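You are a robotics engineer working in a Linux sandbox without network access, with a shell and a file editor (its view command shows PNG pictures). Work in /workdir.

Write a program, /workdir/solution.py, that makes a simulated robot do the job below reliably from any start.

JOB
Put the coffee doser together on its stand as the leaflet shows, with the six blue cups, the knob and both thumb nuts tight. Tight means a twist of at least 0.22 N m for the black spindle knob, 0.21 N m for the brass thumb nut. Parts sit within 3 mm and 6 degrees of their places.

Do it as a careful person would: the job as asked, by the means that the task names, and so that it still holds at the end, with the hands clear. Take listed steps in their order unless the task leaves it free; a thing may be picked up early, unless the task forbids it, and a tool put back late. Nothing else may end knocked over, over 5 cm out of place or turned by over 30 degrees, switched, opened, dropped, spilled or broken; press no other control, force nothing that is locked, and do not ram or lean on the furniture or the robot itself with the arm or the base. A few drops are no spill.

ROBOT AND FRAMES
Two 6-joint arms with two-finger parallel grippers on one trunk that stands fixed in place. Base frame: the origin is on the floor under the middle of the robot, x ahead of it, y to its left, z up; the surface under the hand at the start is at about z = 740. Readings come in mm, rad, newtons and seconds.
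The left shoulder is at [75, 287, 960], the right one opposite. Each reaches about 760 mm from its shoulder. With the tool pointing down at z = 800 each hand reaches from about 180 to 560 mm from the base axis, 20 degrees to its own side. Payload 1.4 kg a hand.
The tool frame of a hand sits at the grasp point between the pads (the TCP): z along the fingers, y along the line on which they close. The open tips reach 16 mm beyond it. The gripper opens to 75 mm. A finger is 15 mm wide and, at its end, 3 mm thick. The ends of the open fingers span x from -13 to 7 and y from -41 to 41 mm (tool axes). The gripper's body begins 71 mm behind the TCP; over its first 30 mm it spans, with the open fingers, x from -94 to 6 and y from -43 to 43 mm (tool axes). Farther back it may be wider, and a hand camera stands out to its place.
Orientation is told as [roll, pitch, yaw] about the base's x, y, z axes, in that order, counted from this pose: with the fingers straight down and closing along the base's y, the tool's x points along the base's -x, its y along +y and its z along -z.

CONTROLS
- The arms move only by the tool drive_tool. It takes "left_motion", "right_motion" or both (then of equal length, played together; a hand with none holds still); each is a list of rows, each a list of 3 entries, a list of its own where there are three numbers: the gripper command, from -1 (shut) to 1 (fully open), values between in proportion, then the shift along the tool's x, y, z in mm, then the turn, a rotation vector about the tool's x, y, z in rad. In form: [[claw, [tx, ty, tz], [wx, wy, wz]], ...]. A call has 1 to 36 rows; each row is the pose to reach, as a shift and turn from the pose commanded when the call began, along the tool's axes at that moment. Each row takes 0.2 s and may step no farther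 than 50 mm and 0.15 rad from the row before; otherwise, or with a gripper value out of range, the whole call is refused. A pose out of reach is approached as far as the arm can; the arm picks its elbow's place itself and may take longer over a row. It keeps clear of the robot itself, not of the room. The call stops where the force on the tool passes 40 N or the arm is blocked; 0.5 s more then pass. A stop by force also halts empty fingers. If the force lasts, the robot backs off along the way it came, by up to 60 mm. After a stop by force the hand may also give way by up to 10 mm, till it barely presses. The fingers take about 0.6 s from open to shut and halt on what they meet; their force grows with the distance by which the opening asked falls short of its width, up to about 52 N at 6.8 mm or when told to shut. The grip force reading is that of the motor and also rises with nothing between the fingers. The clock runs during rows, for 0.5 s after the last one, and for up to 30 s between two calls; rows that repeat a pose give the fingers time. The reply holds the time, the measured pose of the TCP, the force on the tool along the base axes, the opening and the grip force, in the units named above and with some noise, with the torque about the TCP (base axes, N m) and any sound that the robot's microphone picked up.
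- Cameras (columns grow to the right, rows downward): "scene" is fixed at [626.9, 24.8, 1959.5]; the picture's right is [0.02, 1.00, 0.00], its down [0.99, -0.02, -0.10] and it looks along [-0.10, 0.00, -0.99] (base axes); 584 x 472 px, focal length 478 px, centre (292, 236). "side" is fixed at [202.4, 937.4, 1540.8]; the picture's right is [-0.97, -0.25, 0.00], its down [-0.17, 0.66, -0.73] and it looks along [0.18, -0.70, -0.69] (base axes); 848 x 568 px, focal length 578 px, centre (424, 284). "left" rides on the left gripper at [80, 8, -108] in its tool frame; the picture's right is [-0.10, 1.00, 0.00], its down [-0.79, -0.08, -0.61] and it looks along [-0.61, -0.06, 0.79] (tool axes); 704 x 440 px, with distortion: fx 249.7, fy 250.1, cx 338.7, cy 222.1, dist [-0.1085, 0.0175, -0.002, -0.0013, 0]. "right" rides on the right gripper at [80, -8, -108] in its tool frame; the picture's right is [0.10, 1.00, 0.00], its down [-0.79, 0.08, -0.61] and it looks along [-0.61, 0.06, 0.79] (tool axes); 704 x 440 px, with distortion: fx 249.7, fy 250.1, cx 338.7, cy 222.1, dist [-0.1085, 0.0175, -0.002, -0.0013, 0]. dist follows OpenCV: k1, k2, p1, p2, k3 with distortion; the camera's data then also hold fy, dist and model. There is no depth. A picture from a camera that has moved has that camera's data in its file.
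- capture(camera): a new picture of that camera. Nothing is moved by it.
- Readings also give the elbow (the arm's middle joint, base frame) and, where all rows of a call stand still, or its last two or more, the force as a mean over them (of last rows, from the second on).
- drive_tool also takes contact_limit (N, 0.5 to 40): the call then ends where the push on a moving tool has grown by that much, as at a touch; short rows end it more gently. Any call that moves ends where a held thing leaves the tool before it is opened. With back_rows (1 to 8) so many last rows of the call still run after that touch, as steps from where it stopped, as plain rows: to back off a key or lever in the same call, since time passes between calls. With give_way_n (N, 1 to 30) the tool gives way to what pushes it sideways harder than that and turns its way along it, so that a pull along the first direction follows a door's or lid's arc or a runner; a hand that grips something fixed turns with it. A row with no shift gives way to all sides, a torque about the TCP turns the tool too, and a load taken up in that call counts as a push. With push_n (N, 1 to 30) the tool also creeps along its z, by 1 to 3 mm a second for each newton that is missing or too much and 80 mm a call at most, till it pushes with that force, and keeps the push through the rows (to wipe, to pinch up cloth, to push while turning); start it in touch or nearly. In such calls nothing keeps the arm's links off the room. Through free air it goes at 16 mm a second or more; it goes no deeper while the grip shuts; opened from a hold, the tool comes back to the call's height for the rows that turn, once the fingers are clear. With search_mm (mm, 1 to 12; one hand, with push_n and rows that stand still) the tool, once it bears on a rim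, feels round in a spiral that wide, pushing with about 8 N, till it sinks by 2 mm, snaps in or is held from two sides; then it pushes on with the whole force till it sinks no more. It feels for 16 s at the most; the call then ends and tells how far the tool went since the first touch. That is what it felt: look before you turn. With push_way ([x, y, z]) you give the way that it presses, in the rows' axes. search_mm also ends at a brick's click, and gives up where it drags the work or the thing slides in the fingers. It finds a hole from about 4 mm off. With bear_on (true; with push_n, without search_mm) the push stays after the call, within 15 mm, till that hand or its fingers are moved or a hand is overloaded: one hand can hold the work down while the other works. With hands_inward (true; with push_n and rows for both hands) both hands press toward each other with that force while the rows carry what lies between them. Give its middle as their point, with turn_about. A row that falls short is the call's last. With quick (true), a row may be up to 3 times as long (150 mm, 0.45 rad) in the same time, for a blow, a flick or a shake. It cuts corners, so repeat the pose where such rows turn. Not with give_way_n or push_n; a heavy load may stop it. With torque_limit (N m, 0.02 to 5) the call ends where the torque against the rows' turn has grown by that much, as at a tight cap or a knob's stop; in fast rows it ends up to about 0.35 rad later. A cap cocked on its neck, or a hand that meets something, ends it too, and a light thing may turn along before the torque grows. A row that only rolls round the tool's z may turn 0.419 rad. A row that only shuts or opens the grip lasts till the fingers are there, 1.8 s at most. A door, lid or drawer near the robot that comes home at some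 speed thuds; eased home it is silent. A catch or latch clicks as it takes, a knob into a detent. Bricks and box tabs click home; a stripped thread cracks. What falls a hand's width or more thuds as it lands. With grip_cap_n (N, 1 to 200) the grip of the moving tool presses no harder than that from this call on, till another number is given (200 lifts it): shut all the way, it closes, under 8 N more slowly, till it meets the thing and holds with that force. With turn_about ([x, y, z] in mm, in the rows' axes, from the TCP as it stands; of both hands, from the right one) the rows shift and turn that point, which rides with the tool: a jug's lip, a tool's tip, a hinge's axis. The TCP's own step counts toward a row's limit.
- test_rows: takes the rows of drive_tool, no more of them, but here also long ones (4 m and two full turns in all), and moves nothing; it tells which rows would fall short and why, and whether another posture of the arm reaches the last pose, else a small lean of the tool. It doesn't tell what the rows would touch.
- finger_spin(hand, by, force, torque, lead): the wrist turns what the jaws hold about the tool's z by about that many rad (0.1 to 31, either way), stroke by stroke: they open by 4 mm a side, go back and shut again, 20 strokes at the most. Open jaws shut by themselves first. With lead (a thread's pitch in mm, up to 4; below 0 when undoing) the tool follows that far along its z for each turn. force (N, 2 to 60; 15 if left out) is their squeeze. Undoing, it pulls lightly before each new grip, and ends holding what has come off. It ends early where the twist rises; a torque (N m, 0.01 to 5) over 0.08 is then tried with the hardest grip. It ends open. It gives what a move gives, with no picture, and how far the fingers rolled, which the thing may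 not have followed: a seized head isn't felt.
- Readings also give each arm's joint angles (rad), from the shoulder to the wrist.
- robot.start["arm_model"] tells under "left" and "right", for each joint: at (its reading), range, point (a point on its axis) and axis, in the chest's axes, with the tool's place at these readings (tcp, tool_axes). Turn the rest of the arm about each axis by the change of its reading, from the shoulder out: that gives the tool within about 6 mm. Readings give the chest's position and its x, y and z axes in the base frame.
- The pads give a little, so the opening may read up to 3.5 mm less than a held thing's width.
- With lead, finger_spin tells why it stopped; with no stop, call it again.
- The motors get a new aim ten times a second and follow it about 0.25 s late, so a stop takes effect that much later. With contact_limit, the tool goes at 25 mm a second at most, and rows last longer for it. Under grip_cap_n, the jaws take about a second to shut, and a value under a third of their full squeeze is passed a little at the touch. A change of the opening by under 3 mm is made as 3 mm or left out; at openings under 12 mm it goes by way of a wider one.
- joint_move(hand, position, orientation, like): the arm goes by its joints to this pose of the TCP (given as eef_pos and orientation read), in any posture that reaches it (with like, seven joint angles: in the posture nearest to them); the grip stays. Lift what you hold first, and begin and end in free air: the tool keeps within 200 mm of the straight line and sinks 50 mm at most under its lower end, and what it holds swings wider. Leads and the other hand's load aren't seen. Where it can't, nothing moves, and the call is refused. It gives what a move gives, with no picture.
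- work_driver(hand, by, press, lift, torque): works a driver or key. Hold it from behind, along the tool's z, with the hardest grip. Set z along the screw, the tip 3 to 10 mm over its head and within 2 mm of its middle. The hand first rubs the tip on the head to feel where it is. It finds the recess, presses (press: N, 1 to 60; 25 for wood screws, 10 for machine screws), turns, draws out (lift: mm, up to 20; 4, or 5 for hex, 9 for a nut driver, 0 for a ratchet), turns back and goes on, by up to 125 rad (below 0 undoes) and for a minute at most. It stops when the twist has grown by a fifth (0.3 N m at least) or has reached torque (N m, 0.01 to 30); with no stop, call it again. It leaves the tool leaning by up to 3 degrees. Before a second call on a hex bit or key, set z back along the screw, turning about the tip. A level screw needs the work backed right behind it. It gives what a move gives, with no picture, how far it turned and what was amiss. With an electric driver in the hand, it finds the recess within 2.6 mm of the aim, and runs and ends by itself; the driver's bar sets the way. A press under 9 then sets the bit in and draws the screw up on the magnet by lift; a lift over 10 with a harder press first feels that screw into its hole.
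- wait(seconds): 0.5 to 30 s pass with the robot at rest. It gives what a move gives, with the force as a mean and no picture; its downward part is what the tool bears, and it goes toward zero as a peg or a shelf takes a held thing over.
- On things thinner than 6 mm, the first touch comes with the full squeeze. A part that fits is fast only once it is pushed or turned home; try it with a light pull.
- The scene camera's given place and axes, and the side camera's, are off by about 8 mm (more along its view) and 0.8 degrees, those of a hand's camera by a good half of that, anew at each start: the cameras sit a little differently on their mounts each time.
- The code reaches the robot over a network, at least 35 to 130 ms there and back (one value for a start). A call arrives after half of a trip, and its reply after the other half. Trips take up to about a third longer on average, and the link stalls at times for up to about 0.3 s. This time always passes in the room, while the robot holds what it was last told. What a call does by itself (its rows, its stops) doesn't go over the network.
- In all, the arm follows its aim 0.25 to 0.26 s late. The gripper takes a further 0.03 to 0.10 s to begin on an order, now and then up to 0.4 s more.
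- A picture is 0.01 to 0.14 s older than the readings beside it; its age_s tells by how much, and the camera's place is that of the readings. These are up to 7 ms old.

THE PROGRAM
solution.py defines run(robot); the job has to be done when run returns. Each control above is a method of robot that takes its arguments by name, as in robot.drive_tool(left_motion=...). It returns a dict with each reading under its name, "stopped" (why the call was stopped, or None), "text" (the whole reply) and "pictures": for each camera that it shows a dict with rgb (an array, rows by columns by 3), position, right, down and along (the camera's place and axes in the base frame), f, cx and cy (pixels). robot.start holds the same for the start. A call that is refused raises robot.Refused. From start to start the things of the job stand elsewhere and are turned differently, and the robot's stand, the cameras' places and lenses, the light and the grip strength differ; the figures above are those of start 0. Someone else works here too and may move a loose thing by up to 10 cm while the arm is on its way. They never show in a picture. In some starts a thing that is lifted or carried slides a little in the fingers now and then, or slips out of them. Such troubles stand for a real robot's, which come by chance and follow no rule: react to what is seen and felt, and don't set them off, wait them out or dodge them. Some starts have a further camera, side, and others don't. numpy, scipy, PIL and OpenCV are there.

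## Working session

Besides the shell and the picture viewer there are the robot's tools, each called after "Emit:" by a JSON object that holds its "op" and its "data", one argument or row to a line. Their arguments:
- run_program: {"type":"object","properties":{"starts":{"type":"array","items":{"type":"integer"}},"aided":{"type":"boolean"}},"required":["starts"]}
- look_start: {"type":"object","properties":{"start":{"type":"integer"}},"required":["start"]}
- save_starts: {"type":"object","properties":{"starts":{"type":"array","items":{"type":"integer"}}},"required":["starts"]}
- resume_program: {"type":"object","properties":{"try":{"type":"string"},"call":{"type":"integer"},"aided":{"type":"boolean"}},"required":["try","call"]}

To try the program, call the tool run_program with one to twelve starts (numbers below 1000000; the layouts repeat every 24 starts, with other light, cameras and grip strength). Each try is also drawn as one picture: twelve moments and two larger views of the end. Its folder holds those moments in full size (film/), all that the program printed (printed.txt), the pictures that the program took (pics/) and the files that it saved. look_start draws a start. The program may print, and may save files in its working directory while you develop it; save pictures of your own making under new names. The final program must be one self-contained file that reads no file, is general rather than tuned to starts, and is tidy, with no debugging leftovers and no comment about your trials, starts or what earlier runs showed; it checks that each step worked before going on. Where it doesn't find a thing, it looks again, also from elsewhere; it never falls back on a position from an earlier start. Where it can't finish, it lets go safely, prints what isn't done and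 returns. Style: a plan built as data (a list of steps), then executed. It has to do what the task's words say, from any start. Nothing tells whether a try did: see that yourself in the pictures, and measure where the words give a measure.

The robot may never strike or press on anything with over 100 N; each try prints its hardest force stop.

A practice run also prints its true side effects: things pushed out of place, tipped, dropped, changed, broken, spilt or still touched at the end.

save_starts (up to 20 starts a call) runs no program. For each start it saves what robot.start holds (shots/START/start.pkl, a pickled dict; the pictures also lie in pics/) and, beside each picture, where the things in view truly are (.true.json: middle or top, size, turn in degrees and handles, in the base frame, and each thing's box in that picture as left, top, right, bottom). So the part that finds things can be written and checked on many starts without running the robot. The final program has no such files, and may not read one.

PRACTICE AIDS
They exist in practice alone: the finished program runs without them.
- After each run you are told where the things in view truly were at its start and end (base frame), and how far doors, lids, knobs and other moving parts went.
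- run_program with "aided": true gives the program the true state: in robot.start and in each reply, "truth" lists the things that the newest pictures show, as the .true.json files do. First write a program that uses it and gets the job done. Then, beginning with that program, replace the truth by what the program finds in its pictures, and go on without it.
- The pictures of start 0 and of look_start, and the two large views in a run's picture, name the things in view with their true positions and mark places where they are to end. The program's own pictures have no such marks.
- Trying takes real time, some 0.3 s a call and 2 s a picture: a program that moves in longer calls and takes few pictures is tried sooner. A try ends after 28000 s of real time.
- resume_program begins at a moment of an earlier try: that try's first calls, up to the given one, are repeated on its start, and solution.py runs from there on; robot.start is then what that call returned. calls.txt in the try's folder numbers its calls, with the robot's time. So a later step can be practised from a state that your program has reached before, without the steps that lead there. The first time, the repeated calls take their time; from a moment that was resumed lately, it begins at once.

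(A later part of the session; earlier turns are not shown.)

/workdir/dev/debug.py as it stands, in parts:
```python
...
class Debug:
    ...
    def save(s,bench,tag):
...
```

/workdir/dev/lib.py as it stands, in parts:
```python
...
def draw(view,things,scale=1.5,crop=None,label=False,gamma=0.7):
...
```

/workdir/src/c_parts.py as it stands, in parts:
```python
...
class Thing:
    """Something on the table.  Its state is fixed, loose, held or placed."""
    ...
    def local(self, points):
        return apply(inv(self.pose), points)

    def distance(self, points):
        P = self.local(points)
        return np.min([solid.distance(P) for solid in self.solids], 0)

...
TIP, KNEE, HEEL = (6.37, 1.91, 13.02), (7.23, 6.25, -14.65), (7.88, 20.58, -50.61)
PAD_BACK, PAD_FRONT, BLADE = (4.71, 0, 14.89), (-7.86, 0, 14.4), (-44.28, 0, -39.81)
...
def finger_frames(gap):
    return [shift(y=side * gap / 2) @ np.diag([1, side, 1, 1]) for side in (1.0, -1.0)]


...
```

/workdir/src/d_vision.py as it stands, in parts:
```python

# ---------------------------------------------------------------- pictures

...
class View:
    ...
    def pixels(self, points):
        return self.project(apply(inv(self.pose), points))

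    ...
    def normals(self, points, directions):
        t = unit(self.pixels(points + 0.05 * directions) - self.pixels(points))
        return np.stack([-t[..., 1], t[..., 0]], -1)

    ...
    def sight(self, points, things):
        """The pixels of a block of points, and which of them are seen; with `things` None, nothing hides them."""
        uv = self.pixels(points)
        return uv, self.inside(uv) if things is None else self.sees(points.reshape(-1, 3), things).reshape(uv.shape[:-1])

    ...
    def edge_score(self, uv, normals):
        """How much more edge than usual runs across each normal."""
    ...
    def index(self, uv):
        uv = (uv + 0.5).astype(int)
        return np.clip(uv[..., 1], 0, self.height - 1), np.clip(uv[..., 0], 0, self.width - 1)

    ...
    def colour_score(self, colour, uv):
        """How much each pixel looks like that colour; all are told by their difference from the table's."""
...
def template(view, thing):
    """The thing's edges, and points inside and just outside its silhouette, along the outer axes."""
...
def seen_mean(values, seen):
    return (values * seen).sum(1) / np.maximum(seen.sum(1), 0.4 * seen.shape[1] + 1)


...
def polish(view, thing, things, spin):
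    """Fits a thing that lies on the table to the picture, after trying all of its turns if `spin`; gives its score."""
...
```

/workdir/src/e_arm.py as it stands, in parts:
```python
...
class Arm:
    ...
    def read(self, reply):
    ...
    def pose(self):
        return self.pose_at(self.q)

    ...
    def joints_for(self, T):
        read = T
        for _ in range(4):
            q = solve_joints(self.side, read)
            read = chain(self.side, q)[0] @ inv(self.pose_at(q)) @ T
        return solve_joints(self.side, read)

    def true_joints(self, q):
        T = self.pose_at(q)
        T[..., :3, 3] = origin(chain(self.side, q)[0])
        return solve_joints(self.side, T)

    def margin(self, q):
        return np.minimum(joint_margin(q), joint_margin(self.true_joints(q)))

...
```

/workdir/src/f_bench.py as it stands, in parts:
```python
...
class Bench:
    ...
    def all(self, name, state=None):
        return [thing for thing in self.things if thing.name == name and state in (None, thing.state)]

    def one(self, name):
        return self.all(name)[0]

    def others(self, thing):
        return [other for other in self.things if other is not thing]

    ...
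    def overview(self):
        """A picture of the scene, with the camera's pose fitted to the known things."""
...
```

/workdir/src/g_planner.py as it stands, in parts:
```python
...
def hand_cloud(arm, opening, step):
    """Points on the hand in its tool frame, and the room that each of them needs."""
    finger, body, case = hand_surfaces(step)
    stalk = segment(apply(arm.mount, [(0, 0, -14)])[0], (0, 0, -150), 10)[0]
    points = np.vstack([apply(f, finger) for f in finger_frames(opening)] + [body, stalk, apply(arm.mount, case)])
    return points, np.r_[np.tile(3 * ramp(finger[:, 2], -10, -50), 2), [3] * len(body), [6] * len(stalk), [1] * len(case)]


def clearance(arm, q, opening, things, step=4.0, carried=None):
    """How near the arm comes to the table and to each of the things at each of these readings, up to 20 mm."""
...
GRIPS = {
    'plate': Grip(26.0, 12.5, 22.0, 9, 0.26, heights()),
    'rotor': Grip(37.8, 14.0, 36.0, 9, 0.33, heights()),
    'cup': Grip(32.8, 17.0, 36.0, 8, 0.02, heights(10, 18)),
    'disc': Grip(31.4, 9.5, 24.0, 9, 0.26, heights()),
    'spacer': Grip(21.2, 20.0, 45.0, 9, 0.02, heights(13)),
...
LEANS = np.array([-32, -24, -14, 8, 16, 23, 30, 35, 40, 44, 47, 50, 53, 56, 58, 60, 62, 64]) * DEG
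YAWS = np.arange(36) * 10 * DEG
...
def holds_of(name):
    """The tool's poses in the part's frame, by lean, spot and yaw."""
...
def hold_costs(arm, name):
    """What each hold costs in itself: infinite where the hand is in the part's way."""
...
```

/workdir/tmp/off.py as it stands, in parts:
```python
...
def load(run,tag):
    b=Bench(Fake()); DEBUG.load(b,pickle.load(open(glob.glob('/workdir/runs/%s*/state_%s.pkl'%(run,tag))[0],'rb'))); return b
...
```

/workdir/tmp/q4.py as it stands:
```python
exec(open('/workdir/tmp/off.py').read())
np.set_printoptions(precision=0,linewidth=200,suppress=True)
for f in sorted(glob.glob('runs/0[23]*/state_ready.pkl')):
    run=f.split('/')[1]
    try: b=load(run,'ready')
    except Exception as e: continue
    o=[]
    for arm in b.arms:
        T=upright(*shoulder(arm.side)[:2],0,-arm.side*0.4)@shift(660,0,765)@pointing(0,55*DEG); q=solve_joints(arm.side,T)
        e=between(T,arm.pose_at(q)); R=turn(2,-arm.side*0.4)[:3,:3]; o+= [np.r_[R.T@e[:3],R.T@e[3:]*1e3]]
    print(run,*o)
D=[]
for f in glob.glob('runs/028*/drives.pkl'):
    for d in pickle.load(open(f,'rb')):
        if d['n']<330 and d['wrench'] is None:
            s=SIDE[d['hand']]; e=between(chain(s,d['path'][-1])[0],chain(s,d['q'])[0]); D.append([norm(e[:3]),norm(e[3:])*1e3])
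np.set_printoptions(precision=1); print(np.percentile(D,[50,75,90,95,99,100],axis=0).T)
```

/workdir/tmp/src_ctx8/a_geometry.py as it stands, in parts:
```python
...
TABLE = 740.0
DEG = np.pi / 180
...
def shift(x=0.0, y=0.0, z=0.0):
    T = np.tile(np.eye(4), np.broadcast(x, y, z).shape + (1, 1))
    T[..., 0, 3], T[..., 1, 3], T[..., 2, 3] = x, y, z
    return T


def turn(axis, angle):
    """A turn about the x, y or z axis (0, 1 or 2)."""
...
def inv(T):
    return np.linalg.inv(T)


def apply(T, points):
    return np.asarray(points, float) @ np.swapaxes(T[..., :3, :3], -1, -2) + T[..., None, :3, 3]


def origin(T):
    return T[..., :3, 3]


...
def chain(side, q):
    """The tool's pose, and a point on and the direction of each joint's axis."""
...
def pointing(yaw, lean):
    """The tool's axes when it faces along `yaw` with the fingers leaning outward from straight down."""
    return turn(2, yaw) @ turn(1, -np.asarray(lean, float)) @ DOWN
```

Emit:
{"op": "run_program", "data": {
  "starts": [202,211,210,212,216,217],
  "aided": true
}}

```text
start 202: the program ran to its end; ended at 1917 s after 700 calls; force stops 0; side effects: none; picture: runs/036_start202/film.png
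truly, at the start (base frame, mm): white wear plate middle [578.0, 257.0, 751.0], turned -77.0 degrees; cup rotor middle [373.0, 220.0, 758.0], turned -78.0 degrees; blue dosing cup middle [465.0, -458.0, 762.0], turned -150.0 degrees; blue dosing cup middle [366.0, -211.0, 762.0], turned -1.0 degrees; blue dosing cup middle [387.0, -25.0, 762.0], turned 138.0 degrees; blue dosing cup middle [297.0, -418.0, 762.0], turned -18.0 degrees; blue dosing cup middle [374.0, -422.0, 762.0], turned -27.0 degrees; blue dosing cup middle [292.0, -84.0, 762.0], turned -16.0 degrees; gold top disc middle [515.0, 399.0, 752.0], turned -87.0 degrees; black spacer middle [331.0, -28.0, 762.0], turned -19.0 degrees; black spacer middle [380.0, -87.0, 762.0], turned -112.0 degrees; hopper bridge middle [529.0, -178.0, 746.0], turned -6.0 degrees; clear hopper middle [458.0, -334.0, 782.0], turned 95.0 degrees; hopper lid middle [672.0, -411.0, 755.0], turned 162.0 degrees; black spindle knob middle [392.0, 65.0, 751.0], turned 32.0 degrees; brass thumb nut middle [324.0, 81.0, 747.0], turned 110.0 degrees
truly, at the end (base frame, mm): white wear plate middle [518.0, 5.0, 796.0], turned -90.0 degrees; cup rotor middle [518.0, 5.0, 813.0], turned -89.0 degrees; blue dosing cup middle [544.0, -40.0, 817.0], turned -90.0 degrees; blue dosing cup middle [492.0, -40.0, 817.0], turned 9.0 degrees; blue dosing cup middle [466.0, 5.0, 817.0], turned 73.0 degrees; blue dosing cup middle [492.0, 50.0, 817.0], turned 23.0 degrees; blue dosing cup middle [544.0, 50.0, 817.0], turned 25.0 degrees; gold top disc middle [518.0, 5.0, 843.0], turned -150.0 degrees; black spacer middle [570.0, 102.0, 821.0], turned 1.0 degrees; black spacer middle [570.0, -92.0, 821.0], turned -123.0 degrees; hopper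 bridge middle [570.0, 5.0, 849.0], turned 90.0 degrees; clear hopper middle [571.0, 5.0, 883.0], turned 143.0 degrees; hopper lid middle [571.0, 6.0, 934.0], turned -158.0 degrees; black spindle knob middle [518.0, 5.0, 866.0], turned -21.0 degrees; brass thumb nut middle [570.0, -92.0, 862.0], turned 37.0 degrees; brass thumb nut middle [570.0, 102.0, 862.0], turned 45.0 degrees
Trouble: the cup is not where it was
END t 1917.2 calls 700 cpu 195.65334006199998

start 211: the program ran to its end; ended at 1815 s after 629 calls; force stops 0; side effects: none; picture: runs/036_start211/film.png
truly, at the start (base frame, mm): white wear plate middle [463.0, 387.0, 751.0], turned -75.0 degrees; cup rotor middle [281.0, 308.0, 758.0], turned -89.0 degrees; blue dosing cup middle [387.0, -208.0, 762.0], turned 8.0 degrees; blue dosing cup middle [249.0, -127.0, 762.0], turned -100.0 degrees; blue dosing cup middle [225.0, 71.0, 762.0], turned -163.0 degrees; blue dosing cup middle [226.0, -283.0, 762.0], turned 1.0 degrees; blue dosing cup middle [559.0, -100.0, 762.0], turned 179.0 degrees; blue dosing cup middle [496.0, -298.0, 762.0], turned 171.0 degrees; gold top disc middle [346.0, 494.0, 752.0], turned -85.0 degrees; black spacer middle [277.0, 57.0, 762.0], turned -70.0 degrees; black spacer middle [334.0, -219.0, 762.0], turned -2.0 degrees; hopper bridge middle [402.0, -72.0, 746.0], turned 0.0 degrees; clear hopper middle [528.0, 18.0, 782.0], turned -2.0 degrees; hopper lid middle [318.0, -404.0, 755.0], turned 47.0 degrees; black spindle knob middle [220.0, 155.0, 751.0], turned -122.0 degrees; brass thumb nut middle [200.0, -96.0, 747.0], turned 91.0 degrees
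truly, at the end (base frame, mm): white wear plate middle [418.0, 105.0, 796.0], turned -90.0 degrees; cup rotor middle [418.0, 105.0, 813.0], turned -90.0 degrees; blue dosing cup middle [444.0, 150.0, 817.0], turned 48.0 degrees; blue dosing cup middle [470.0, 105.0, 817.0], turned -40.0 degrees; blue dosing cup middle [366.0, 105.0, 817.0], turned 88.0 degrees; blue dosing cup middle [392.0, 60.0, 817.0], turned 91.0 degrees; blue dosing cup middle [392.0, 150.0, 817.0], turned -170.0 degrees; blue dosing cup middle [444.0, 60.0, 817.0], turned -149.0 degrees; gold top disc middle [418.0, 105.0, 843.0], turned -150.0 degrees; black spacer middle [470.0, 202.0, 821.0], turned -30.0 degrees; black spacer middle [470.0, 8.0, 821.0], turned -21.0 degrees; hopper bridge middle [470.0, 105.0, 849.0], turned -90.0 degrees; clear hopper middle [470.0, 105.0, 883.0], turned 17.0 degrees; hopper lid middle [470.0, 105.0, 934.0], turned 138.0 degrees; black spindle knob middle [418.0, 105.0, 866.0], turned 144.0 degrees; brass thumb nut middle [470.0, 8.0, 862.0], turned -52.0 degrees
END t 1815.3 calls 629 cpu 192.95502701499998

start 210: the program ran to its end; ended at 731 s after 371 calls; force stops 0; side effects: none; picture: runs/036_start210/film.png
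truly, at the start (base frame, mm): white wear plate middle [631.0, 321.0, 751.0], turned -72.0 degrees; cup rotor middle [427.0, 256.0, 758.0], turned -83.0 degrees; blue dosing cup middle [420.0, -406.0, 762.0], turned 170.0 degrees; blue dosing cup middle [487.0, -319.0, 762.0], turned -3.0 degrees; blue dosing cup middle [372.0, -21.0, 762.0], turned -111.0 degrees; blue dosing cup middle [570.0, -407.0, 762.0], turned -73.0 degrees; blue dosing cup middle [349.0, -286.0, 762.0], turned -142.0 degrees; blue dosing cup middle [412.0, -118.0, 762.0], turned 15.0 degrees; gold top disc middle [529.0, 462.0, 752.0], turned -99.0 degrees; black spacer middle [403.0, 128.0, 762.0], turned -152.0 degrees; black spacer middle [441.0, 74.0, 762.0], turned -117.0 degrees; hopper bridge middle [588.0, -125.0, 746.0], turned 1.0 degrees; clear hopper middle [628.0, -235.0, 788.0], turned -90.0 degrees; hopper lid middle [784.0, -313.0, 755.0], turned -62.0 degrees; black spindle knob middle [702.0, 78.0, 751.0], turned 84.0 degrees; brass thumb nut middle [310.0, -21.0, 747.0], turned 166.0 degrees
truly, at the end (base frame, mm): white wear plate middle [568.0, 55.0, 796.0], turned -89.0 degrees; cup rotor middle [568.0, 55.0, 813.0], turned -90.0 degrees; blue dosing cup middle [542.0, 10.0, 817.0], turned -139.0 degrees; blue dosing cup middle [594.0, 10.0, 817.0], turned 37.0 degrees; blue dosing cup middle [620.0, 55.0, 817.0], turned -71.0 degrees; blue dosing cup middle [542.0, 100.0, 817.0], turned -22.0 degrees; blue dosing cup middle [516.0, 55.0, 817.0], turned -111.0 degrees; blue dosing cup middle [594.0, 101.0, 817.0], turned 36.0 degrees; gold top disc middle [568.0, 55.0, 843.0], turned -149.0 degrees; black spacer middle [620.0, -41.0, 821.0], turned -170.0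 degrees; black spacer middle [620.0, 152.0, 821.0], turned -107.0 degrees; hopper bridge middle [588.0, -125.0, 746.0], turned 1.0 degrees; clear hopper middle [628.0, -235.0, 788.0], turned -90.0 degrees; hopper lid middle [784.0, -313.0, 755.0], turned -62.0 degrees; black spindle knob middle [702.0, 78.0, 751.0], turned 84.0 degrees; brass thumb nut middle [310.0, -21.0, 747.0], turned 166.0 degrees
Trouble: no hand can take the knob to its place
Trouble: no hand can take the knob to its place
Trouble: no hand can take the knob to its place
Trouble: no hand can take the knob to its place
Trouble: no hand can take the knob to its place
Trouble: no hand can take the knob to its place
Not done: put on the knob
Not done: screw down the knob
Not done: put on the bridge
Not done: put on the nut
Not done: screw down the nut
Not done: put on the nut
Not done: screw down the nut
Not done: put on the hopper
Not done: put on the lid
END t 731.4 calls 371 cpu 128.97188665

start 212: the program ran to its end; ended at 1947 s after 700 calls; force stops 0; side effects: none; picture: runs/036_start212/film.png
truly, at the start (base frame, mm): white wear plate middle [558.0, 350.0, 751.0], turned -70.0 degrees; cup rotor middle [366.0, 314.0, 758.0], turned -76.0 degrees; blue dosing cup middle [297.0, -219.0, 762.0], turned 19.0 degrees; blue dosing cup middle [480.0, -272.0, 762.0], turned 74.0 degrees; blue dosing cup middle [697.0, -69.0, 762.0], turned 169.0 degrees; blue dosing cup middle [304.0, -15.0, 762.0], turned -170.0 degrees; blue dosing cup middle [644.0, -181.0, 762.0], turned 64.0 degrees; blue dosing cup middle [624.0, -342.0, 762.0], turned 14.0 degrees; gold top disc middle [480.0, 517.0, 752.0], turned -95.0 degrees; black spacer middle [358.0, 41.0,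 762.0], turned 163.0 degrees; black spacer middle [369.0, 147.0, 762.0], turned 37.0 degrees; hopper bridge middle [502.0, -74.0, 746.0], turned 0.0 degrees; clear hopper middle [664.0, 74.0, 782.0], turned -79.0 degrees; hopper lid middle [453.0, -353.0, 755.0], turned -178.0 degrees; black spindle knob middle [331.0, -127.0, 751.0], turned 28.0 degrees; brass thumb nut middle [305.0, 57.0, 747.0], turned -86.0 degrees
truly, at the end (base frame, mm): white wear plate middle [518.0, 105.0, 796.0], turned -90.0 degrees; cup rotor middle [518.0, 105.0, 813.0], turned -90.0 degrees; blue dosing cup middle [544.0, 150.0, 817.0], turned 48.0 degrees; blue dosing cup middle [544.0, 60.0, 817.0], turned 104.0 degrees; blue dosing cup middle [466.0, 105.0, 817.0], turned 179.0 degrees; blue dosing cup middle [570.0, 105.0, 817.0], turned -131.0 degrees; blue dosing cup middle [492.0, 60.0, 817.0], turned 93.0 degrees; blue dosing cup middle [492.0, 150.0, 817.0], turned 45.0 degrees; gold top disc middle [518.0, 105.0, 843.0], turned -150.0 degrees; black spacer middle [570.0, 202.0, 821.0], turned -177.0 degrees; black spacer middle [570.0, 8.0, 821.0], turned 8.0 degrees; hopper bridge middle [570.0, 105.0, 849.0], turned -90.0 degrees; clear hopper middle [570.0, 104.0, 883.0], turned -52.0 degrees; hopper lid middle [570.0, 104.0, 934.0], turned -138.0 degrees; black spindle knob middle [518.0, 105.0, 866.0], turned 42.0 degrees; brass thumb nut middle [570.0, 202.0, 862.0], turned -78.0 degrees
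END t 1946.8 calls 700 cpu 144.521143361

start 216: the program ran to its end; ended at 1959 s after 679 calls; force stops 0; side effects: none; picture: runs/036_start216/film.png
truly, at the start (base frame, mm): white wear plate middle [558.0, 400.0, 751.0], turned -70.0 degrees; cup rotor middle [357.0, 356.0, 758.0], turned -76.0 degrees; blue dosing cup middle [296.0, 146.0, 762.0], turned -45.0 degrees; blue dosing cup middle [548.0, -260.0, 762.0], turned 94.0 degrees; blue dosing cup middle [447.0, -153.0, 762.0], turned 161.0 degrees; blue dosing cup middle [349.0, -3.0, 762.0], turned -54.0 degrees; blue dosing cup middle [411.0, -82.0, 762.0], turned 4.0 degrees; blue dosing cup middle [439.0, -346.0, 762.0], turned 157.0 degrees; gold top disc middle [513.0, 546.0, 752.0], turned -85.0 degrees; black spacer middle [360.0, 155.0, 762.0], turned 34.0 degrees; black spacer middle [275.0, 75.0, 762.0], turned -4.0 degrees; hopper bridge middle [502.0, -20.0, 746.0], turned 3.0 degrees; clear hopper middle [660.0, -123.0, 782.0], turned -93.0 degrees; hopper lid middle [725.0, -262.0, 755.0], turned -141.0 degrees; black spindle knob middle [667.0, 170.0, 751.0], turned -48.0 degrees; brass thumb nut middle [279.0, -23.0, 747.0], turned 128.0 degrees
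truly, at the end (base frame, mm): white wear plate middle [518.0, 155.0, 796.0], turned -90.0 degrees; cup rotor middle [518.0, 155.0, 813.0], turned -89.0 degrees; blue dosing cup middle [544.0, 110.0, 817.0], turned -35.0 degrees; blue dosing cup middle [492.0, 110.0, 817.0], turned 123.0 degrees; blue dosing cup middle [492.0, 200.0, 817.0], turned -158.0 degrees; blue dosing cup middle [570.0, 155.0, 817.0], turned -25.0 degrees; blue dosing cup middle [543.0, 200.0, 817.0], turned 24.0 degrees; blue dosing cup middle [466.0, 155.0, 817.0], turned -153.0 degrees; gold top disc middle [518.0, 155.0, 843.0], turned -150.0 degrees; black spacer middle [570.0, 253.0, 821.0], turned 44.0 degrees; black spacer middle [570.0, 58.0, 821.0], turned 26.0 degrees; hopper bridge middle [570.0, 155.0, 849.0], turned -90.0 degrees; clear hopper middle [570.0, 156.0, 883.0], turned -58.0 degrees; hopper lid middle [570.0, 156.0, 934.0], turned -101.0 degrees; black spindle knob middle [518.0, 155.0, 866.0], turned -85.0 degrees; brass thumb nut middle [570.0, 252.0, 862.0], turned 156.0 degrees
END t 1958.9 calls 679 cpu 179.82019788099998

start 217: the program ran to its end; ended at 1989 s after 681 calls; force stops 0; side effects: none; picture: runs/036_start217/film.png
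truly, at the start (base frame, mm): white wear plate middle [556.0, 313.0, 751.0], turned 179.0 degrees; cup rotor middle [347.0, 288.0, 758.0], turned -96.0 degrees; blue dosing cup middle [397.0, 2.0, 762.0], turned 63.0 degrees; blue dosing cup middle [324.0, -308.0, 762.0], turned 24.0 degrees; blue dosing cup middle [657.0, -194.0, 762.0], turned 146.0 degrees; blue dosing cup middle [401.0, -387.0, 762.0], turned -119.0 degrees; blue dosing cup middle [681.0, -74.0, 762.0], turned 116.0 degrees; blue dosing cup middle [357.0, -137.0, 762.0], turned 98.0 degrees; gold top disc middle [436.0, 502.0, 752.0], turned -99.0 degrees; black spacer middle [302.0, -106.0, 762.0], turned 38.0 degrees; black spacer middle [297.0, 95.0, 762.0], turned -161.0 degrees; hopper bridge middle [503.0, -78.0, 746.0], turned 0.0 degrees; clear hopper middle [640.0, 24.0, 782.0], turned -66.0 degrees; hopper lid middle [498.0, -305.0, 755.0], turned -136.0 degrees; black spindle knob middle [332.0, 44.0, 751.0], turned 2.0 degrees; brass thumb nut middle [313.0, -48.0, 747.0], turned 58.0 degrees
truly, at the end (base frame, mm): white wear plate middle [518.0, 105.0, 796.0], turned -91.0 degrees; cup rotor middle [518.0, 105.0, 813.0], turned -90.0 degrees; blue dosing cup middle [570.0, 105.0, 817.0], turned 84.0 degrees; blue dosing cup middle [492.0, 150.0, 817.0], turned 74.0 degrees; blue dosing cup middle [544.0, 60.0, 817.0], turned 175.0 degrees; blue dosing cup middle [492.0, 60.0, 817.0], turned -69.0 degrees; blue dosing cup middle [466.0, 105.0, 817.0], turned 127.0 degrees; blue dosing cup middle [544.0, 151.0, 817.0], turned 129.0 degrees; gold top disc middle [518.0, 105.0, 843.0], turned -151.0 degrees; black spacer middle [570.0, 203.0, 821.0], turned 79.0 degrees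; black spacer middle [570.0, 9.0, 821.0], turned 169.0 degrees; hopper bridge middle [570.0, 105.0, 849.0], turned -90.0 degrees; clear hopper middle [570.0, 105.0, 883.0], turned -78.0 degrees; hopper lid middle [570.0, 105.0, 934.0], turned -95.0 degrees; black spindle knob middle [518.0, 105.0, 866.0], turned 0.0 degrees; brass thumb nut middle [570.0, 202.0, 862.0], turned 66.0 degrees
Trouble: the cup is not where it was
Trouble: the hopper is not where it was
Trouble: the hopper is not where it was
END t 1988.6 calls 681 cpu 198.874718932
```

```bash
cd /workdir; cat > tmp/d1.py <<'EOF'
exec(open('/workdir/tmp/off.py').read())
b=load(sys.argv[1],sys.argv[2]); name=sys.argv[3]
part=max(b.all(name,'loose'),key=lambda t:t.pose[0,3]); print(origin(part.pose),origin(b.one('stand').pose),origin(b.one('leaflet').pose))
g=GRIPS[name]
for arm in b.arms:
    tools=part.pose@holds_of(name); q=arm.joints_for(tools); m=arm.margin(q); own=hold_costs(arm,name)
    ok=(m>-0.03)&np.isfinite(own); print(arm.hand,ok.sum(),m.max())
    if not ok.any(): continue
    th=b.others(part)
    gaps=clearance(arm,q[ok],g.width+g.room,th); idx=np.argwhere(ok)
    order=np.argsort(-np.minimum(gaps.min(1)/100,m[ok]-0.03))[:8]
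    for i in order:
        l,s,y=idx[i]; print('lean %.0f spot %d yaw %.0f margin %.3f'%(LEANS[l]/DEG,s,YAWS[y]/DEG,m[ok][i]),'q',q[ok][i],'true q3 %.2f'%arm.true_joints(q[ok][i])[2],[(n,round(float(g),1)) for n,g in zip(['table']+[t.name for t in th],gaps[i]) if g<4])
EOF
python3 tmp/d1.py 036_start210 ready knob; python3 tmp/d1.py 036_start210 ready lid; python3 tmp/q4.py | grep 036; grep -B6 -A6 "Trouble: the hopper" runs/036_start217/log.txt | cut -c1-220
```

```text
[706.85  79.2  740.  ] [573.31  55.4  740.  ] [777.14  19.1  740.  ]
left 128 0.3497392137742223
lean 56 spot 2 yaw 340 margin 0.163 q [ 0.31  1.4   0.69  0.17  1.51 -0.04] true q3 0.90 [('stand', -5.8)]
lean 56 spot 4 yaw 330 margin 0.154 q [ 0.3   1.4   0.68  0.18  1.45 -0.08] true q3 0.90 [('stand', -5.8)]
lean 56 spot 3 yaw 330 margin 0.137 q [ 0.29  1.42  0.65  0.2   1.39 -0.12] true q3 0.88 [('stand', -5.8)]
lean 58 spot 3 yaw 330 margin 0.206 q [ 0.29  1.37  0.76  0.09  1.38 -0.11] true q3 0.95 [('table', -0.2), ('stand', -6.4)]
lean 58 spot 4 yaw 330 margin 0.219 q [ 0.3   1.36  0.79  0.07  1.45 -0.08] true q3 0.96 [('table', -0.2), ('stand', -6.4)]
lean 58 spot 2 yaw 340 margin 0.226 q [ 0.31  1.36  0.8   0.06  1.51 -0.04] true q3 0.97 [('table', -0.2), ('stand', -6.4)]
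lean 56 spot 1 yaw 340 margin 0.155 q [ 0.31  1.41  0.68  0.17  1.51 -0.04] true q3 0.89 [('table', 2.3), ('stand', -6.6)]
lean 60 spot 2 yaw 340 margin 0.275 q [ 0.31  1.33  0.88 -0.03  1.51 -0.04] true q3 1.02 [('table', -6.2), ('stand', -6.7)]
right 0 -0.10789739528389614
[ 792.7  -315.28  740.  ] [573.31  55.4  740.  ] [777.14  19.1  740.  ]
left 0 -0.10789739528389614
right 67 0.22496221164978455
lean 60 spot 3 yaw 0 margin 0.102 q [-0.04  1.37  0.74 -0.07  1.51 -0.04] true q3 0.59 []
lean 60 spot 2 yaw 0 margin 0.111 q [-0.02  1.37  0.75 -0.08  1.57 -0.01] true q3 0.60 []
lean 60 spot 4 yaw 350 margin 0.111 q [-0.01  1.37  0.75 -0.07  1.63  0.03] true q3 0.61 []
lean 60 spot 3 yaw 350 margin 0.104 q [ 0.    1.38  0.73 -0.06  1.69  0.07] true q3 0.59 []
lean 60 spot 2 yaw 350 margin 0.087 q [ 0.02  1.39  0.71 -0.05  1.75  0.1 ] true q3 0.57 []
lean 60 spot 4 yaw 0 margin 0.083 q [-0.05  1.38  0.72 -0.06  1.45 -0.08] true q3 0.56 []
lean 60 spot 1 yaw 0 margin 0.104 q [-0.02  1.38  0.74 -0.08  1.57 -0.01] true q3 0.59 [('table', 3.7)]
lean 60 spot 1 yaw 350 margin 0.079 q [ 0.02  1.4   0.7  -0.05  1.75  0.1 ] true q3 0.55 [('table', 3.7)]
036_start202 [-12.   3.  -6.  35.  19. -43.] [-11.   1. -11.   9.  40.  11.]
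036_start210 [ -4.  -5.  15.   2. -84.  38.] [  4.  -9. -15.   2.  61.  13.]
036_start211 [ -1.  -2.   0.  58.  -7. -21.] [ -4.  -2.  -1.   4. -11.  17.]
036_start212 [  4.  -1.  -9. -24.  47.  49.] [ -5. -10.   2.   9. -19.  38.]
036_start216 [ -4.   4.   9.   5. -44.  19.] [  5.   4. -12. -63.  42.  38.]
036_start217 [-20.  27.   1.  41.   3.  28.] [  6.  27. -10.   7.  41.  33.]
   end [-0.1  0.3 -0.4 -5.5 -1.5  0. ] 4.231051252268537 [([518.0, 105.0, 813.0], -90.0, 0), ([570.0, 106.0, 817.0], 84.0, 0), ([324.0, -308.0, 762.0], 24.0, 0), ([657.0, -194.0, 762.0], 146.0, 0), ([401.0, -387.0, 762.0
== state s04 call 132 t 306.5
** pick cup [ 351.5 -106.6  740. ] left cost 0.8 lean 23 yaw -60 -> -29 [-1.5  2.5 32.5] to [535. 184. 795.] tilt 0 -> 0 t 306
   look#135 l d [-0.1 -1.2  1.1] [ 6.9 -2.4 -4. ] sta0.74 cup0.72 spa0.77
   shows hopper 0.41 0.09
   shows hopper 1.05 0.18
Trouble: the hopper is not where it was
   find hopper [(1.2, [501.0, -30.4, 740.0], 0)]
** pick cup [ 350.7 -105.7  740. ] left cost 0.8 lean 23 yaw -60 -> -29 [-1.5  2.5 32.5] to [535. 184. 795.] tilt 0 -> 0 t 330
   look#145 l d [0.2 0.  0.2] [ 1.7  0.5 -0.1] sta0.73 cup0.71 spa0.79
   look#147 l d [-1.1  0.5 -0.3] [ 1.4 -0.2 -3.7] sta0.66 cup0.69 red0.62 spa0.77
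   settle [-0.3  0.8  1.2  0.2  9.1 -2.5]
   gap 31.4 54.0
--
   tight [([518.0, 105.0, 866.0], 0.0, 0)]
== state s14 call 419 t 1092.2
** pick bridge [495.4 -44.8 740. ] left cost 8.0 lean 40 yaw 1 -> -91 [-52.1   0.   16.9] to [561.4 139.3 860. ] tilt 0 -> 4 t 1092
   route lacks -4.9245498140882535
   look#422 l d [ 0.8 -0.1 -0.6] [ 0.2 -1.4 -0.2] sta0.68 pla0.80 dis0.75 rot0.73 bri0.70 cup0.82 cup0.69 cup0.68 cup0.74 red0.67 hop0.14
   shows hopper 0.47 0.13
Trouble: the hopper is not where it was
   find hopper [(1.04, [473.1, -29.9, 740.0], 0)]
** pick bridge [496.6 -43.9 740. ] left cost 6.6 lean 35 yaw 0 -> -91 [-38.5   0.   17.4] to [561.4 139.3 860. ] tilt 0 -> 4 t 1116
   look#432 l d [0.5 0.3 0.3] [-0.5 -0.1  2.2] sta0.64 pla0.72 dis0.72 rot0.72 bri0.75 cup0.80 cup0.66 cup0.87 cup0.74 cup0.66 red0.68 spa0.86
   look#434 l d [ 0.4 -0.5 -0.6] [ 1.  -0.9  1.3] sta0.71 pla0.71 rot0.76 bri0.65 cup0.61 cup0.75 red0.57 cup0.56
   settle [-0.5 -0.1  0.2  1.4  4.4 -3.9]
   gap 45.5 54.5
```

```bash
cd /workdir; grep -n "hopper\|Trouble" runs/036_start217/log.txt | cut -c1-200; ls runs/036_start217/pics/*scene.png | head -12; python3 - <<'EOF'
from PIL import Image
import glob
fs=sorted(glob.glob('/workdir/runs/036_start217/pics/*_scene.png'))
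a=Image.open(fs[1]).crop((130,90,450,330)).resize((800,600),Image.BICUBIC)
b=Image.open('/workdir/runs/036_start210/pics/'+sorted(f.split('/')[-1] for f in glob.glob('/workdir/runs/036_start210/pics/*_scene.png'))[1]).crop((130,130,450,370)).resize((800,600),Image.BICUBIC)
c=Image.new('RGB',(1600,600)); c.paste(a,(0,0)); c.paste(b,(800,0)); c.save('/workdir/tmp/a.png')
EOF
```

```text
14:   find hopper [(1.21, [449.4, -29.7, 740.0], 0)]
97:Trouble: the cup is not where it was
116:   shows hopper 0.41 0.09
117:   shows hopper 1.05 0.18
118:Trouble: the hopper is not where it was
119:   find hopper [(1.2, [501.0, -30.4, 740.0], 0)]
333:   shows hopper 0.47 0.13
334:Trouble: the hopper is not where it was
335:   find hopper [(1.04, [473.1, -29.9, 740.0], 0)]
494:   find hopper [(1.13, [638.9, 60.6, 740.0], 0)]
495:** pick hopper [638.9  60.6 740. ] right cost 3.5 lean 60 yaw 50 -> 31 [ 25.9 -29.8  80. ] to [561.4 139.3 842. ] tilt 0 -> 0 t 1889
497:   shows hopper 1.78 0.42
runs/036_start217/pics/000_scene.png
runs/036_start217/pics/007_scene.png
runs/036_start217/pics/049_scene.png
runs/036_start217/pics/097_scene.png
runs/036_start217/pics/129_scene.png
runs/036_start217/pics/137_scene.png
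runs/036_start217/pics/138_scene.png
runs/036_start217/pics/158_scene.png
runs/036_start217/pics/167_scene.png
runs/036_start217/pics/168_scene.png
runs/036_start217/pics/193_scene.png
runs/036_start217/pics/217_scene.png
```

View /workdir/tmp/a.png

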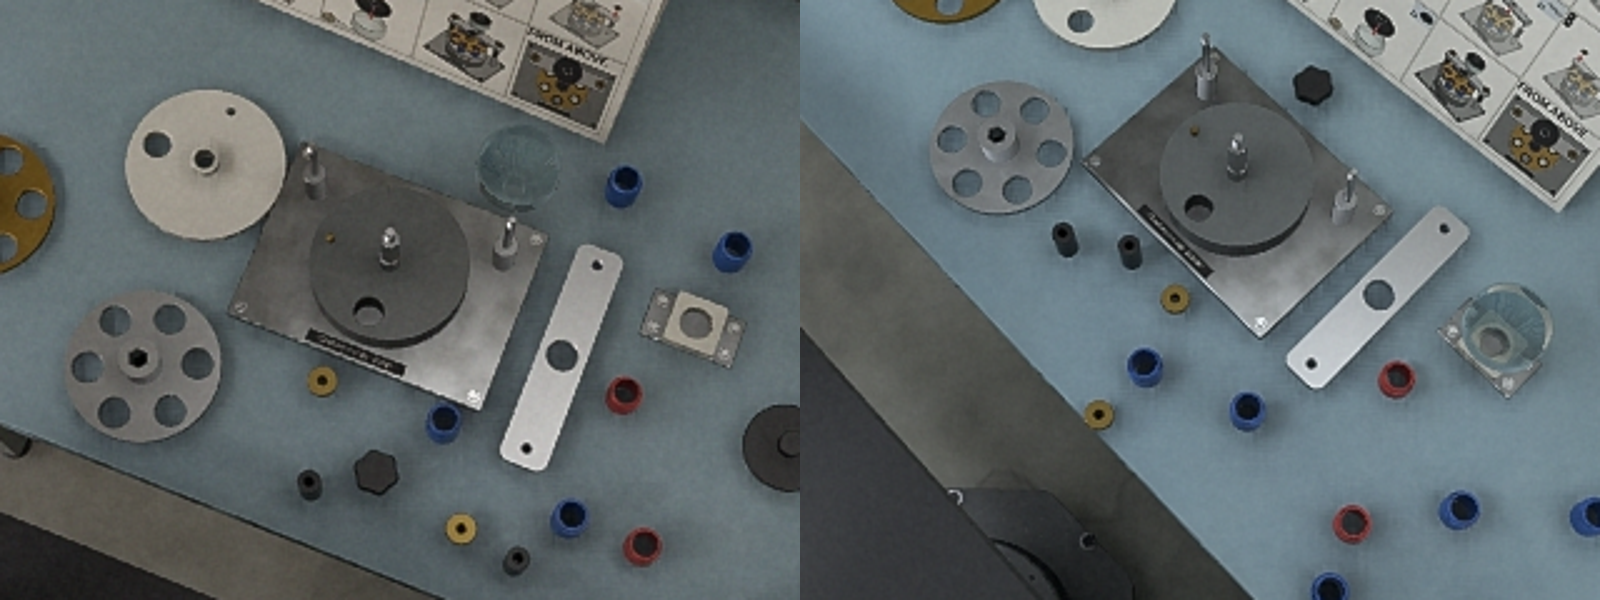

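```bash
cd /workdir; cat > tmp/l3.py <<'EOF'
exec(open('/workdir/tmp/off.py').read())
fs=sorted(glob.glob('runs/036_start217/pics/*_scene.png'))
class R:
    def capture(s,camera):
        j=json.load(open(s.f[:-4]+'.json')); return {'pictures':{'scene':{**j,'rgb':np.array(Image.open(s.f).convert('RGB'))}}}
b=load('036_start217','ready'); b.robot=R(); b.things=[t for t in b.things if t.name!='hopper']
b.robot.f=fs[2]; v=b.overview()
ps=[]
for xy in ((449.4,-29.7),(638.9,60.6),(633,56)):
    p=Thing('hopper',shift(*xy,TABLE)); s=polish(v,p,b.things,False); ps.append(p)
    edges,directions,inner,outer=template(v,p)
    (ea,es),(ia,is_),(oa,os_)=(v.sight(P[None],b.things) for P in (edges,inner,outer))
    colour,table=v.colour_score('clear',ia),v.colour_score('table',oa)
    around=(v.colour_score('light',oa)*table).sum(1)/(table.sum(1)+1e-6)
    print(origin(p.pose),s,'edge',seen_mean(v.edge_score(ea,v.normals(edges,directions)),es),'clear',colour.mean(),'table',table.mean(),'around',around,'inner',np.percentile(v.colour_score('light',ia),[10,30,50,70,90]))
im=draw(v,b.things+ps[:2],3); u=v.pixels(np.array([[545,15,760.]]))[0]*3; Image.fromarray(im[int(u[1])-210:int(u[1])+210,int(u[0])-200:int(u[0])+200]).resize((800,840)).save('tmp/a.png')
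EOF
python3 tmp/l3.py; cat > tmp/d2.py <<'EOF'
exec(open('/workdir/tmp/off.py').read())
b=load('036_start210','ready'); part=b.one('knob'); arm=b.arms[0]; S=b.one('stand')
for l,s,y in ((56,2,34),(56,3,33),(53,2,34),(58,2,34),(56,2,35),(56,2,32)):
    T=part.pose@holds_of('knob')[list(np.round(LEANS/DEG)).index(l),s,y]; q=arm.joints_for(T)
    P,room=hand_cloud(arm,50,4.0); W=apply(T,P); L=S.local(W)
    print(l,s,y,'margin',arm.margin(q))
    for k,so in enumerate(S.solids):
        d=so.distance(L)-room; i=d.argmin()
        if d[i]<3: print('   solid',k,round(d[i],1),'tool',P[i],'room',room[i],'stand',L[i])
    read,j,_=chain(1.,q); J=apply(T@inv(read),j); print('   joints',S.local(J)[2:5].round(0).tolist())
EOF
python3 tmp/d2.py
```

```text
[449.66 -30.09 740.  ] 1.1462368552457283 edge [0.71] clear 0.58784324 table 0.57934195 around [-0.09] inner [-0.39 -0.24  0.13  0.52  0.55]
[638.01  58.51 740.  ] 0.5162606722874821 edge [0.19] clear 0.9361702 table 0.56891674 around [-0.16] inner [-0.35 -0.23 -0.2  -0.16 -0.1 ]
[631.09  57.7  740.  ] 0.6614771827378889 edge [0.32] clear 0.902179 table 0.5341305 around [-0.17] inner [-0.43 -0.26 -0.21 -0.18 -0.11]
56 2 34 margin 0.16262220323608695
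   solid 0 -5.8 tool [ 108.87   -0.68 -125.2 ] room 1.0 stand [-29.37  82.7    6.82]
   solid 2 -4.8 tool [  74.72   -4.02 -120.36] room 1.0 stand [-8.85 71.54 32.42]
   solid 9 -1.8 tool [  -8.    36.  -119.5] room 3.0 stand [ 49.09  92.76 100.52]
   joints [[-278.0, 151.0, 245.0], [-40.0, 82.0, 198.0], [19.0, 65.0, 157.0]]
56 3 33 margin 0.13684558729515314
   solid 0 -5.8 tool [ 108.87   -0.68 -125.2 ] room 1.0 stand [-21.29 101.32   6.82]
   solid 2 -3.8 tool [  7.69 -39.97 -40.8 ] room 2.3102045454545452 stand [73.59  8.82 43.5 ]
   solid 9 -3.6 tool [  -8.    27.  -119.5] room 3.0 stand [ 53.72  94.13 100.52]
   joints [[-275.0, 156.0, 241.0], [-34.0, 94.0, 199.0], [25.0, 79.0, 157.0]]
53 2 34 margin -0.04349004819982227
   solid 2 -5.2 tool [  74.72   -4.02 -120.36] room 1.0 stand [-8.16 71.28 40.18]
   solid 9 -1.1 tool [  -8.    36.  -119.5] room 3.0 stand [ 53.07  91.29 105.73]
   joints [[-273.0, 149.0, 205.0], [-31.0, 79.0, 207.0], [26.0, 63.0, 163.0]]
58 2 34 margin 0.2261387500697925
   solid 0 -6.4 tool [  91.18   21.68 -105.51] room 1.0 stand [ 3.46 94.39  5.39]
   solid 2 -4.7 tool [  74.72   -4.02 -120.36] room 1.0 stand [-9.1  71.63 27.21]
   solid 9 -1.9 tool [ -30.5    36.   -128.75] room 3.0 stand [ 50.42  92.27 120.89]
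   joints [[-280.0, 152.0, 256.0], [-46.0, 84.0, 192.0], [15.0, 67.0, 152.0]]
56 2 35 margin 0.1411460624237337
   solid 0 -5.8 tool [ 108.87   -0.68 -125.2 ] room 1.0 stand [-37.25  53.48   6.82]
   solid 2 -17.2 tool [  79.6    -3.55 -121.05] room 1.0 stand [-18.27  47.12  28.76]
   joints [[-281.0, 142.0, 240.0], [-45.0, 64.0, 198.0], [13.0, 45.0, 157.0]]
56 2 32 margin -0.10789739528389614
   solid 0 -4.8 tool [ 100.09   -1.55 -113.97] room 1.0 stand [ 11.15 125.     7.81]
   solid 2 -2.7 tool [  7.69 -39.97 -40.8 ] room 2.3102045454545452 stand [71.93 23.02 43.5 ]
   solid 9 -1.3 tool [  -8.      9.   -128.75] room 3.0 stand [ 54.72 101.86 105.69]
   joints [[-264.0, 166.0, 190.0], [-17.0, 114.0, 201.0], [41.0, 102.0, 157.0]]
```

View /workdir/tmp/a.png

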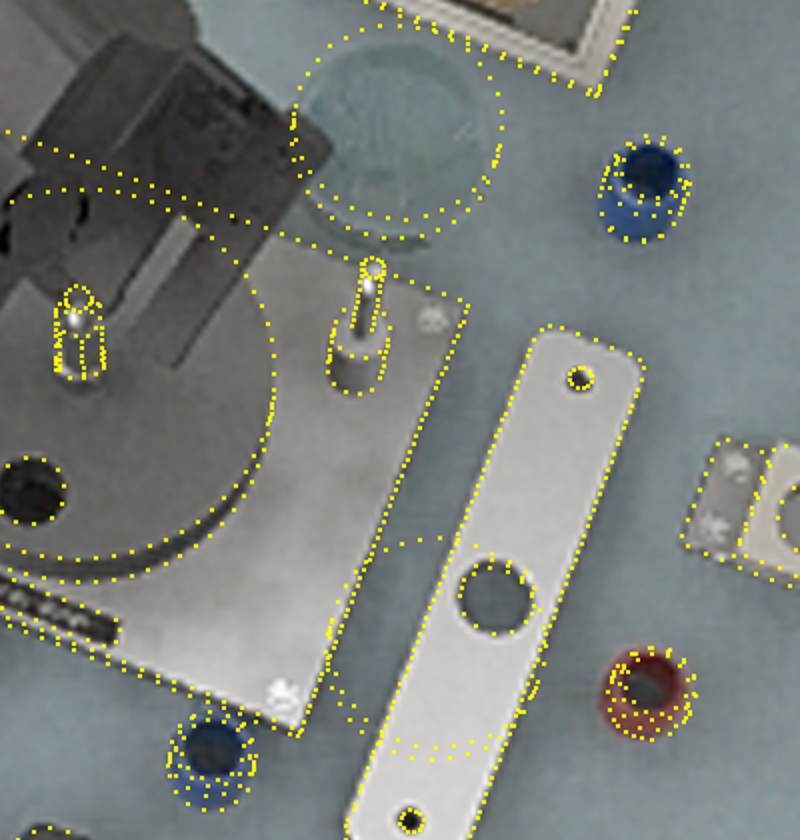

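```bash
cd /workdir; cat > tmp/d3.py <<'EOF'
exec(open('/workdir/tmp/off.py').read())
b=load('036_start210','ready'); part=b.one('knob'); arm=b.arms[0]; th=[b.one('stand'),b.one('leaflet')]
grip=GRIPS['knob']
for roll in (-20,-12,-6,0,6,12,20):
  for x in (0,-2.5):
    rows=[]
    for lean,yaw,z in product(np.arange(50,60,0.5),np.arange(-44,-8,1.5),(7.5,9.5)):
        R=turn(0,roll*DEG)@pointing(0,lean*DEG)
        lowest=min(apply(R@f,[PAD_FRONT,PAD_BACK,TIP])[:,2].min() for f in finger_frames(grip.width))
        highest=max(apply(R@f,[PAD_FRONT,PAD_BACK,TIP])[:,2].min() for f in finger_frames(grip.width))
        ahead,aside,_=apply(R,[(-1,0,14.6-4.5)])[0]
        rows.append((lean,yaw,z,shift(*origin(part.pose))@turn(2,yaw*DEG)@shift(x-ahead,-aside,grip.tip+z-(highest+lowest)/2)@R))
    T=np.array([r[3] for r in rows]); q=arm.joints_for(T); m=arm.margin(q); ok=np.flatnonzero(m>0.02)
    g=clearance(arm,q[ok],50,th); i=g.min(1).argmax(); print(roll,x,rows[ok[i]][:3],m[ok[i]].round(3),g[i])
EOF
python3 tmp/d3.py
```

```text
-20 0 (np.float64(59.5), np.float64(-14.0), 7.5) 0.282 [ -9.53 -13.65  20.  ]
-20 -2.5 (np.float64(59.0), np.float64(-30.5), 9.5) 0.033 [ -6.12 -12.47  20.  ]
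-12 0 (np.float64(54.0), np.float64(-18.5), 9.5) 0.051 [10.94 -8.61 20.  ]
-12 -2.5 (np.float64(53.0), np.float64(-18.5), 9.5) 0.034 [11.01 -7.21 20.  ]
-6 0 (np.float64(54.0), np.float64(-21.5), 9.5) 0.029 [13.26 -3.6  20.  ]
-6 -2.5 (np.float64(54.5), np.float64(-20.0), 7.5) 0.124 [ 9.78 -3.29 20.  ]
0 0 (np.float64(55.0), np.float64(-26.0), 9.5) 0.096 [10.81 -2.06 20.  ]
0 -2.5 (np.float64(53.5), np.float64(-26.0), 9.5) 0.052 [15.32 -2.27 20.  ]
6 0 (np.float64(53.5), np.float64(-21.5), 9.5) 0.051 [13.69 -3.06 20.  ]
6 -2.5 (np.float64(52.5), np.float64(-21.5), 9.5) 0.034 [13.7  -3.59 20.  ]
12 0 (np.float64(52.5), np.float64(-24.5), 9.5) 0.025 [11.02 -6.09 20.  ]
12 -2.5 (np.float64(52.5), np.float64(-42.5), 9.5) 0.036 [11.02 -6.09 20.  ]
20 0 (np.float64(50.0), np.float64(-33.5), 9.5) 0.025 [  7.59 -11.06  20.  ]
20 -2.5 (np.float64(50.0), np.float64(-29.0), 9.5) 0.026 [  7.59 -11.06  20.  ]
```

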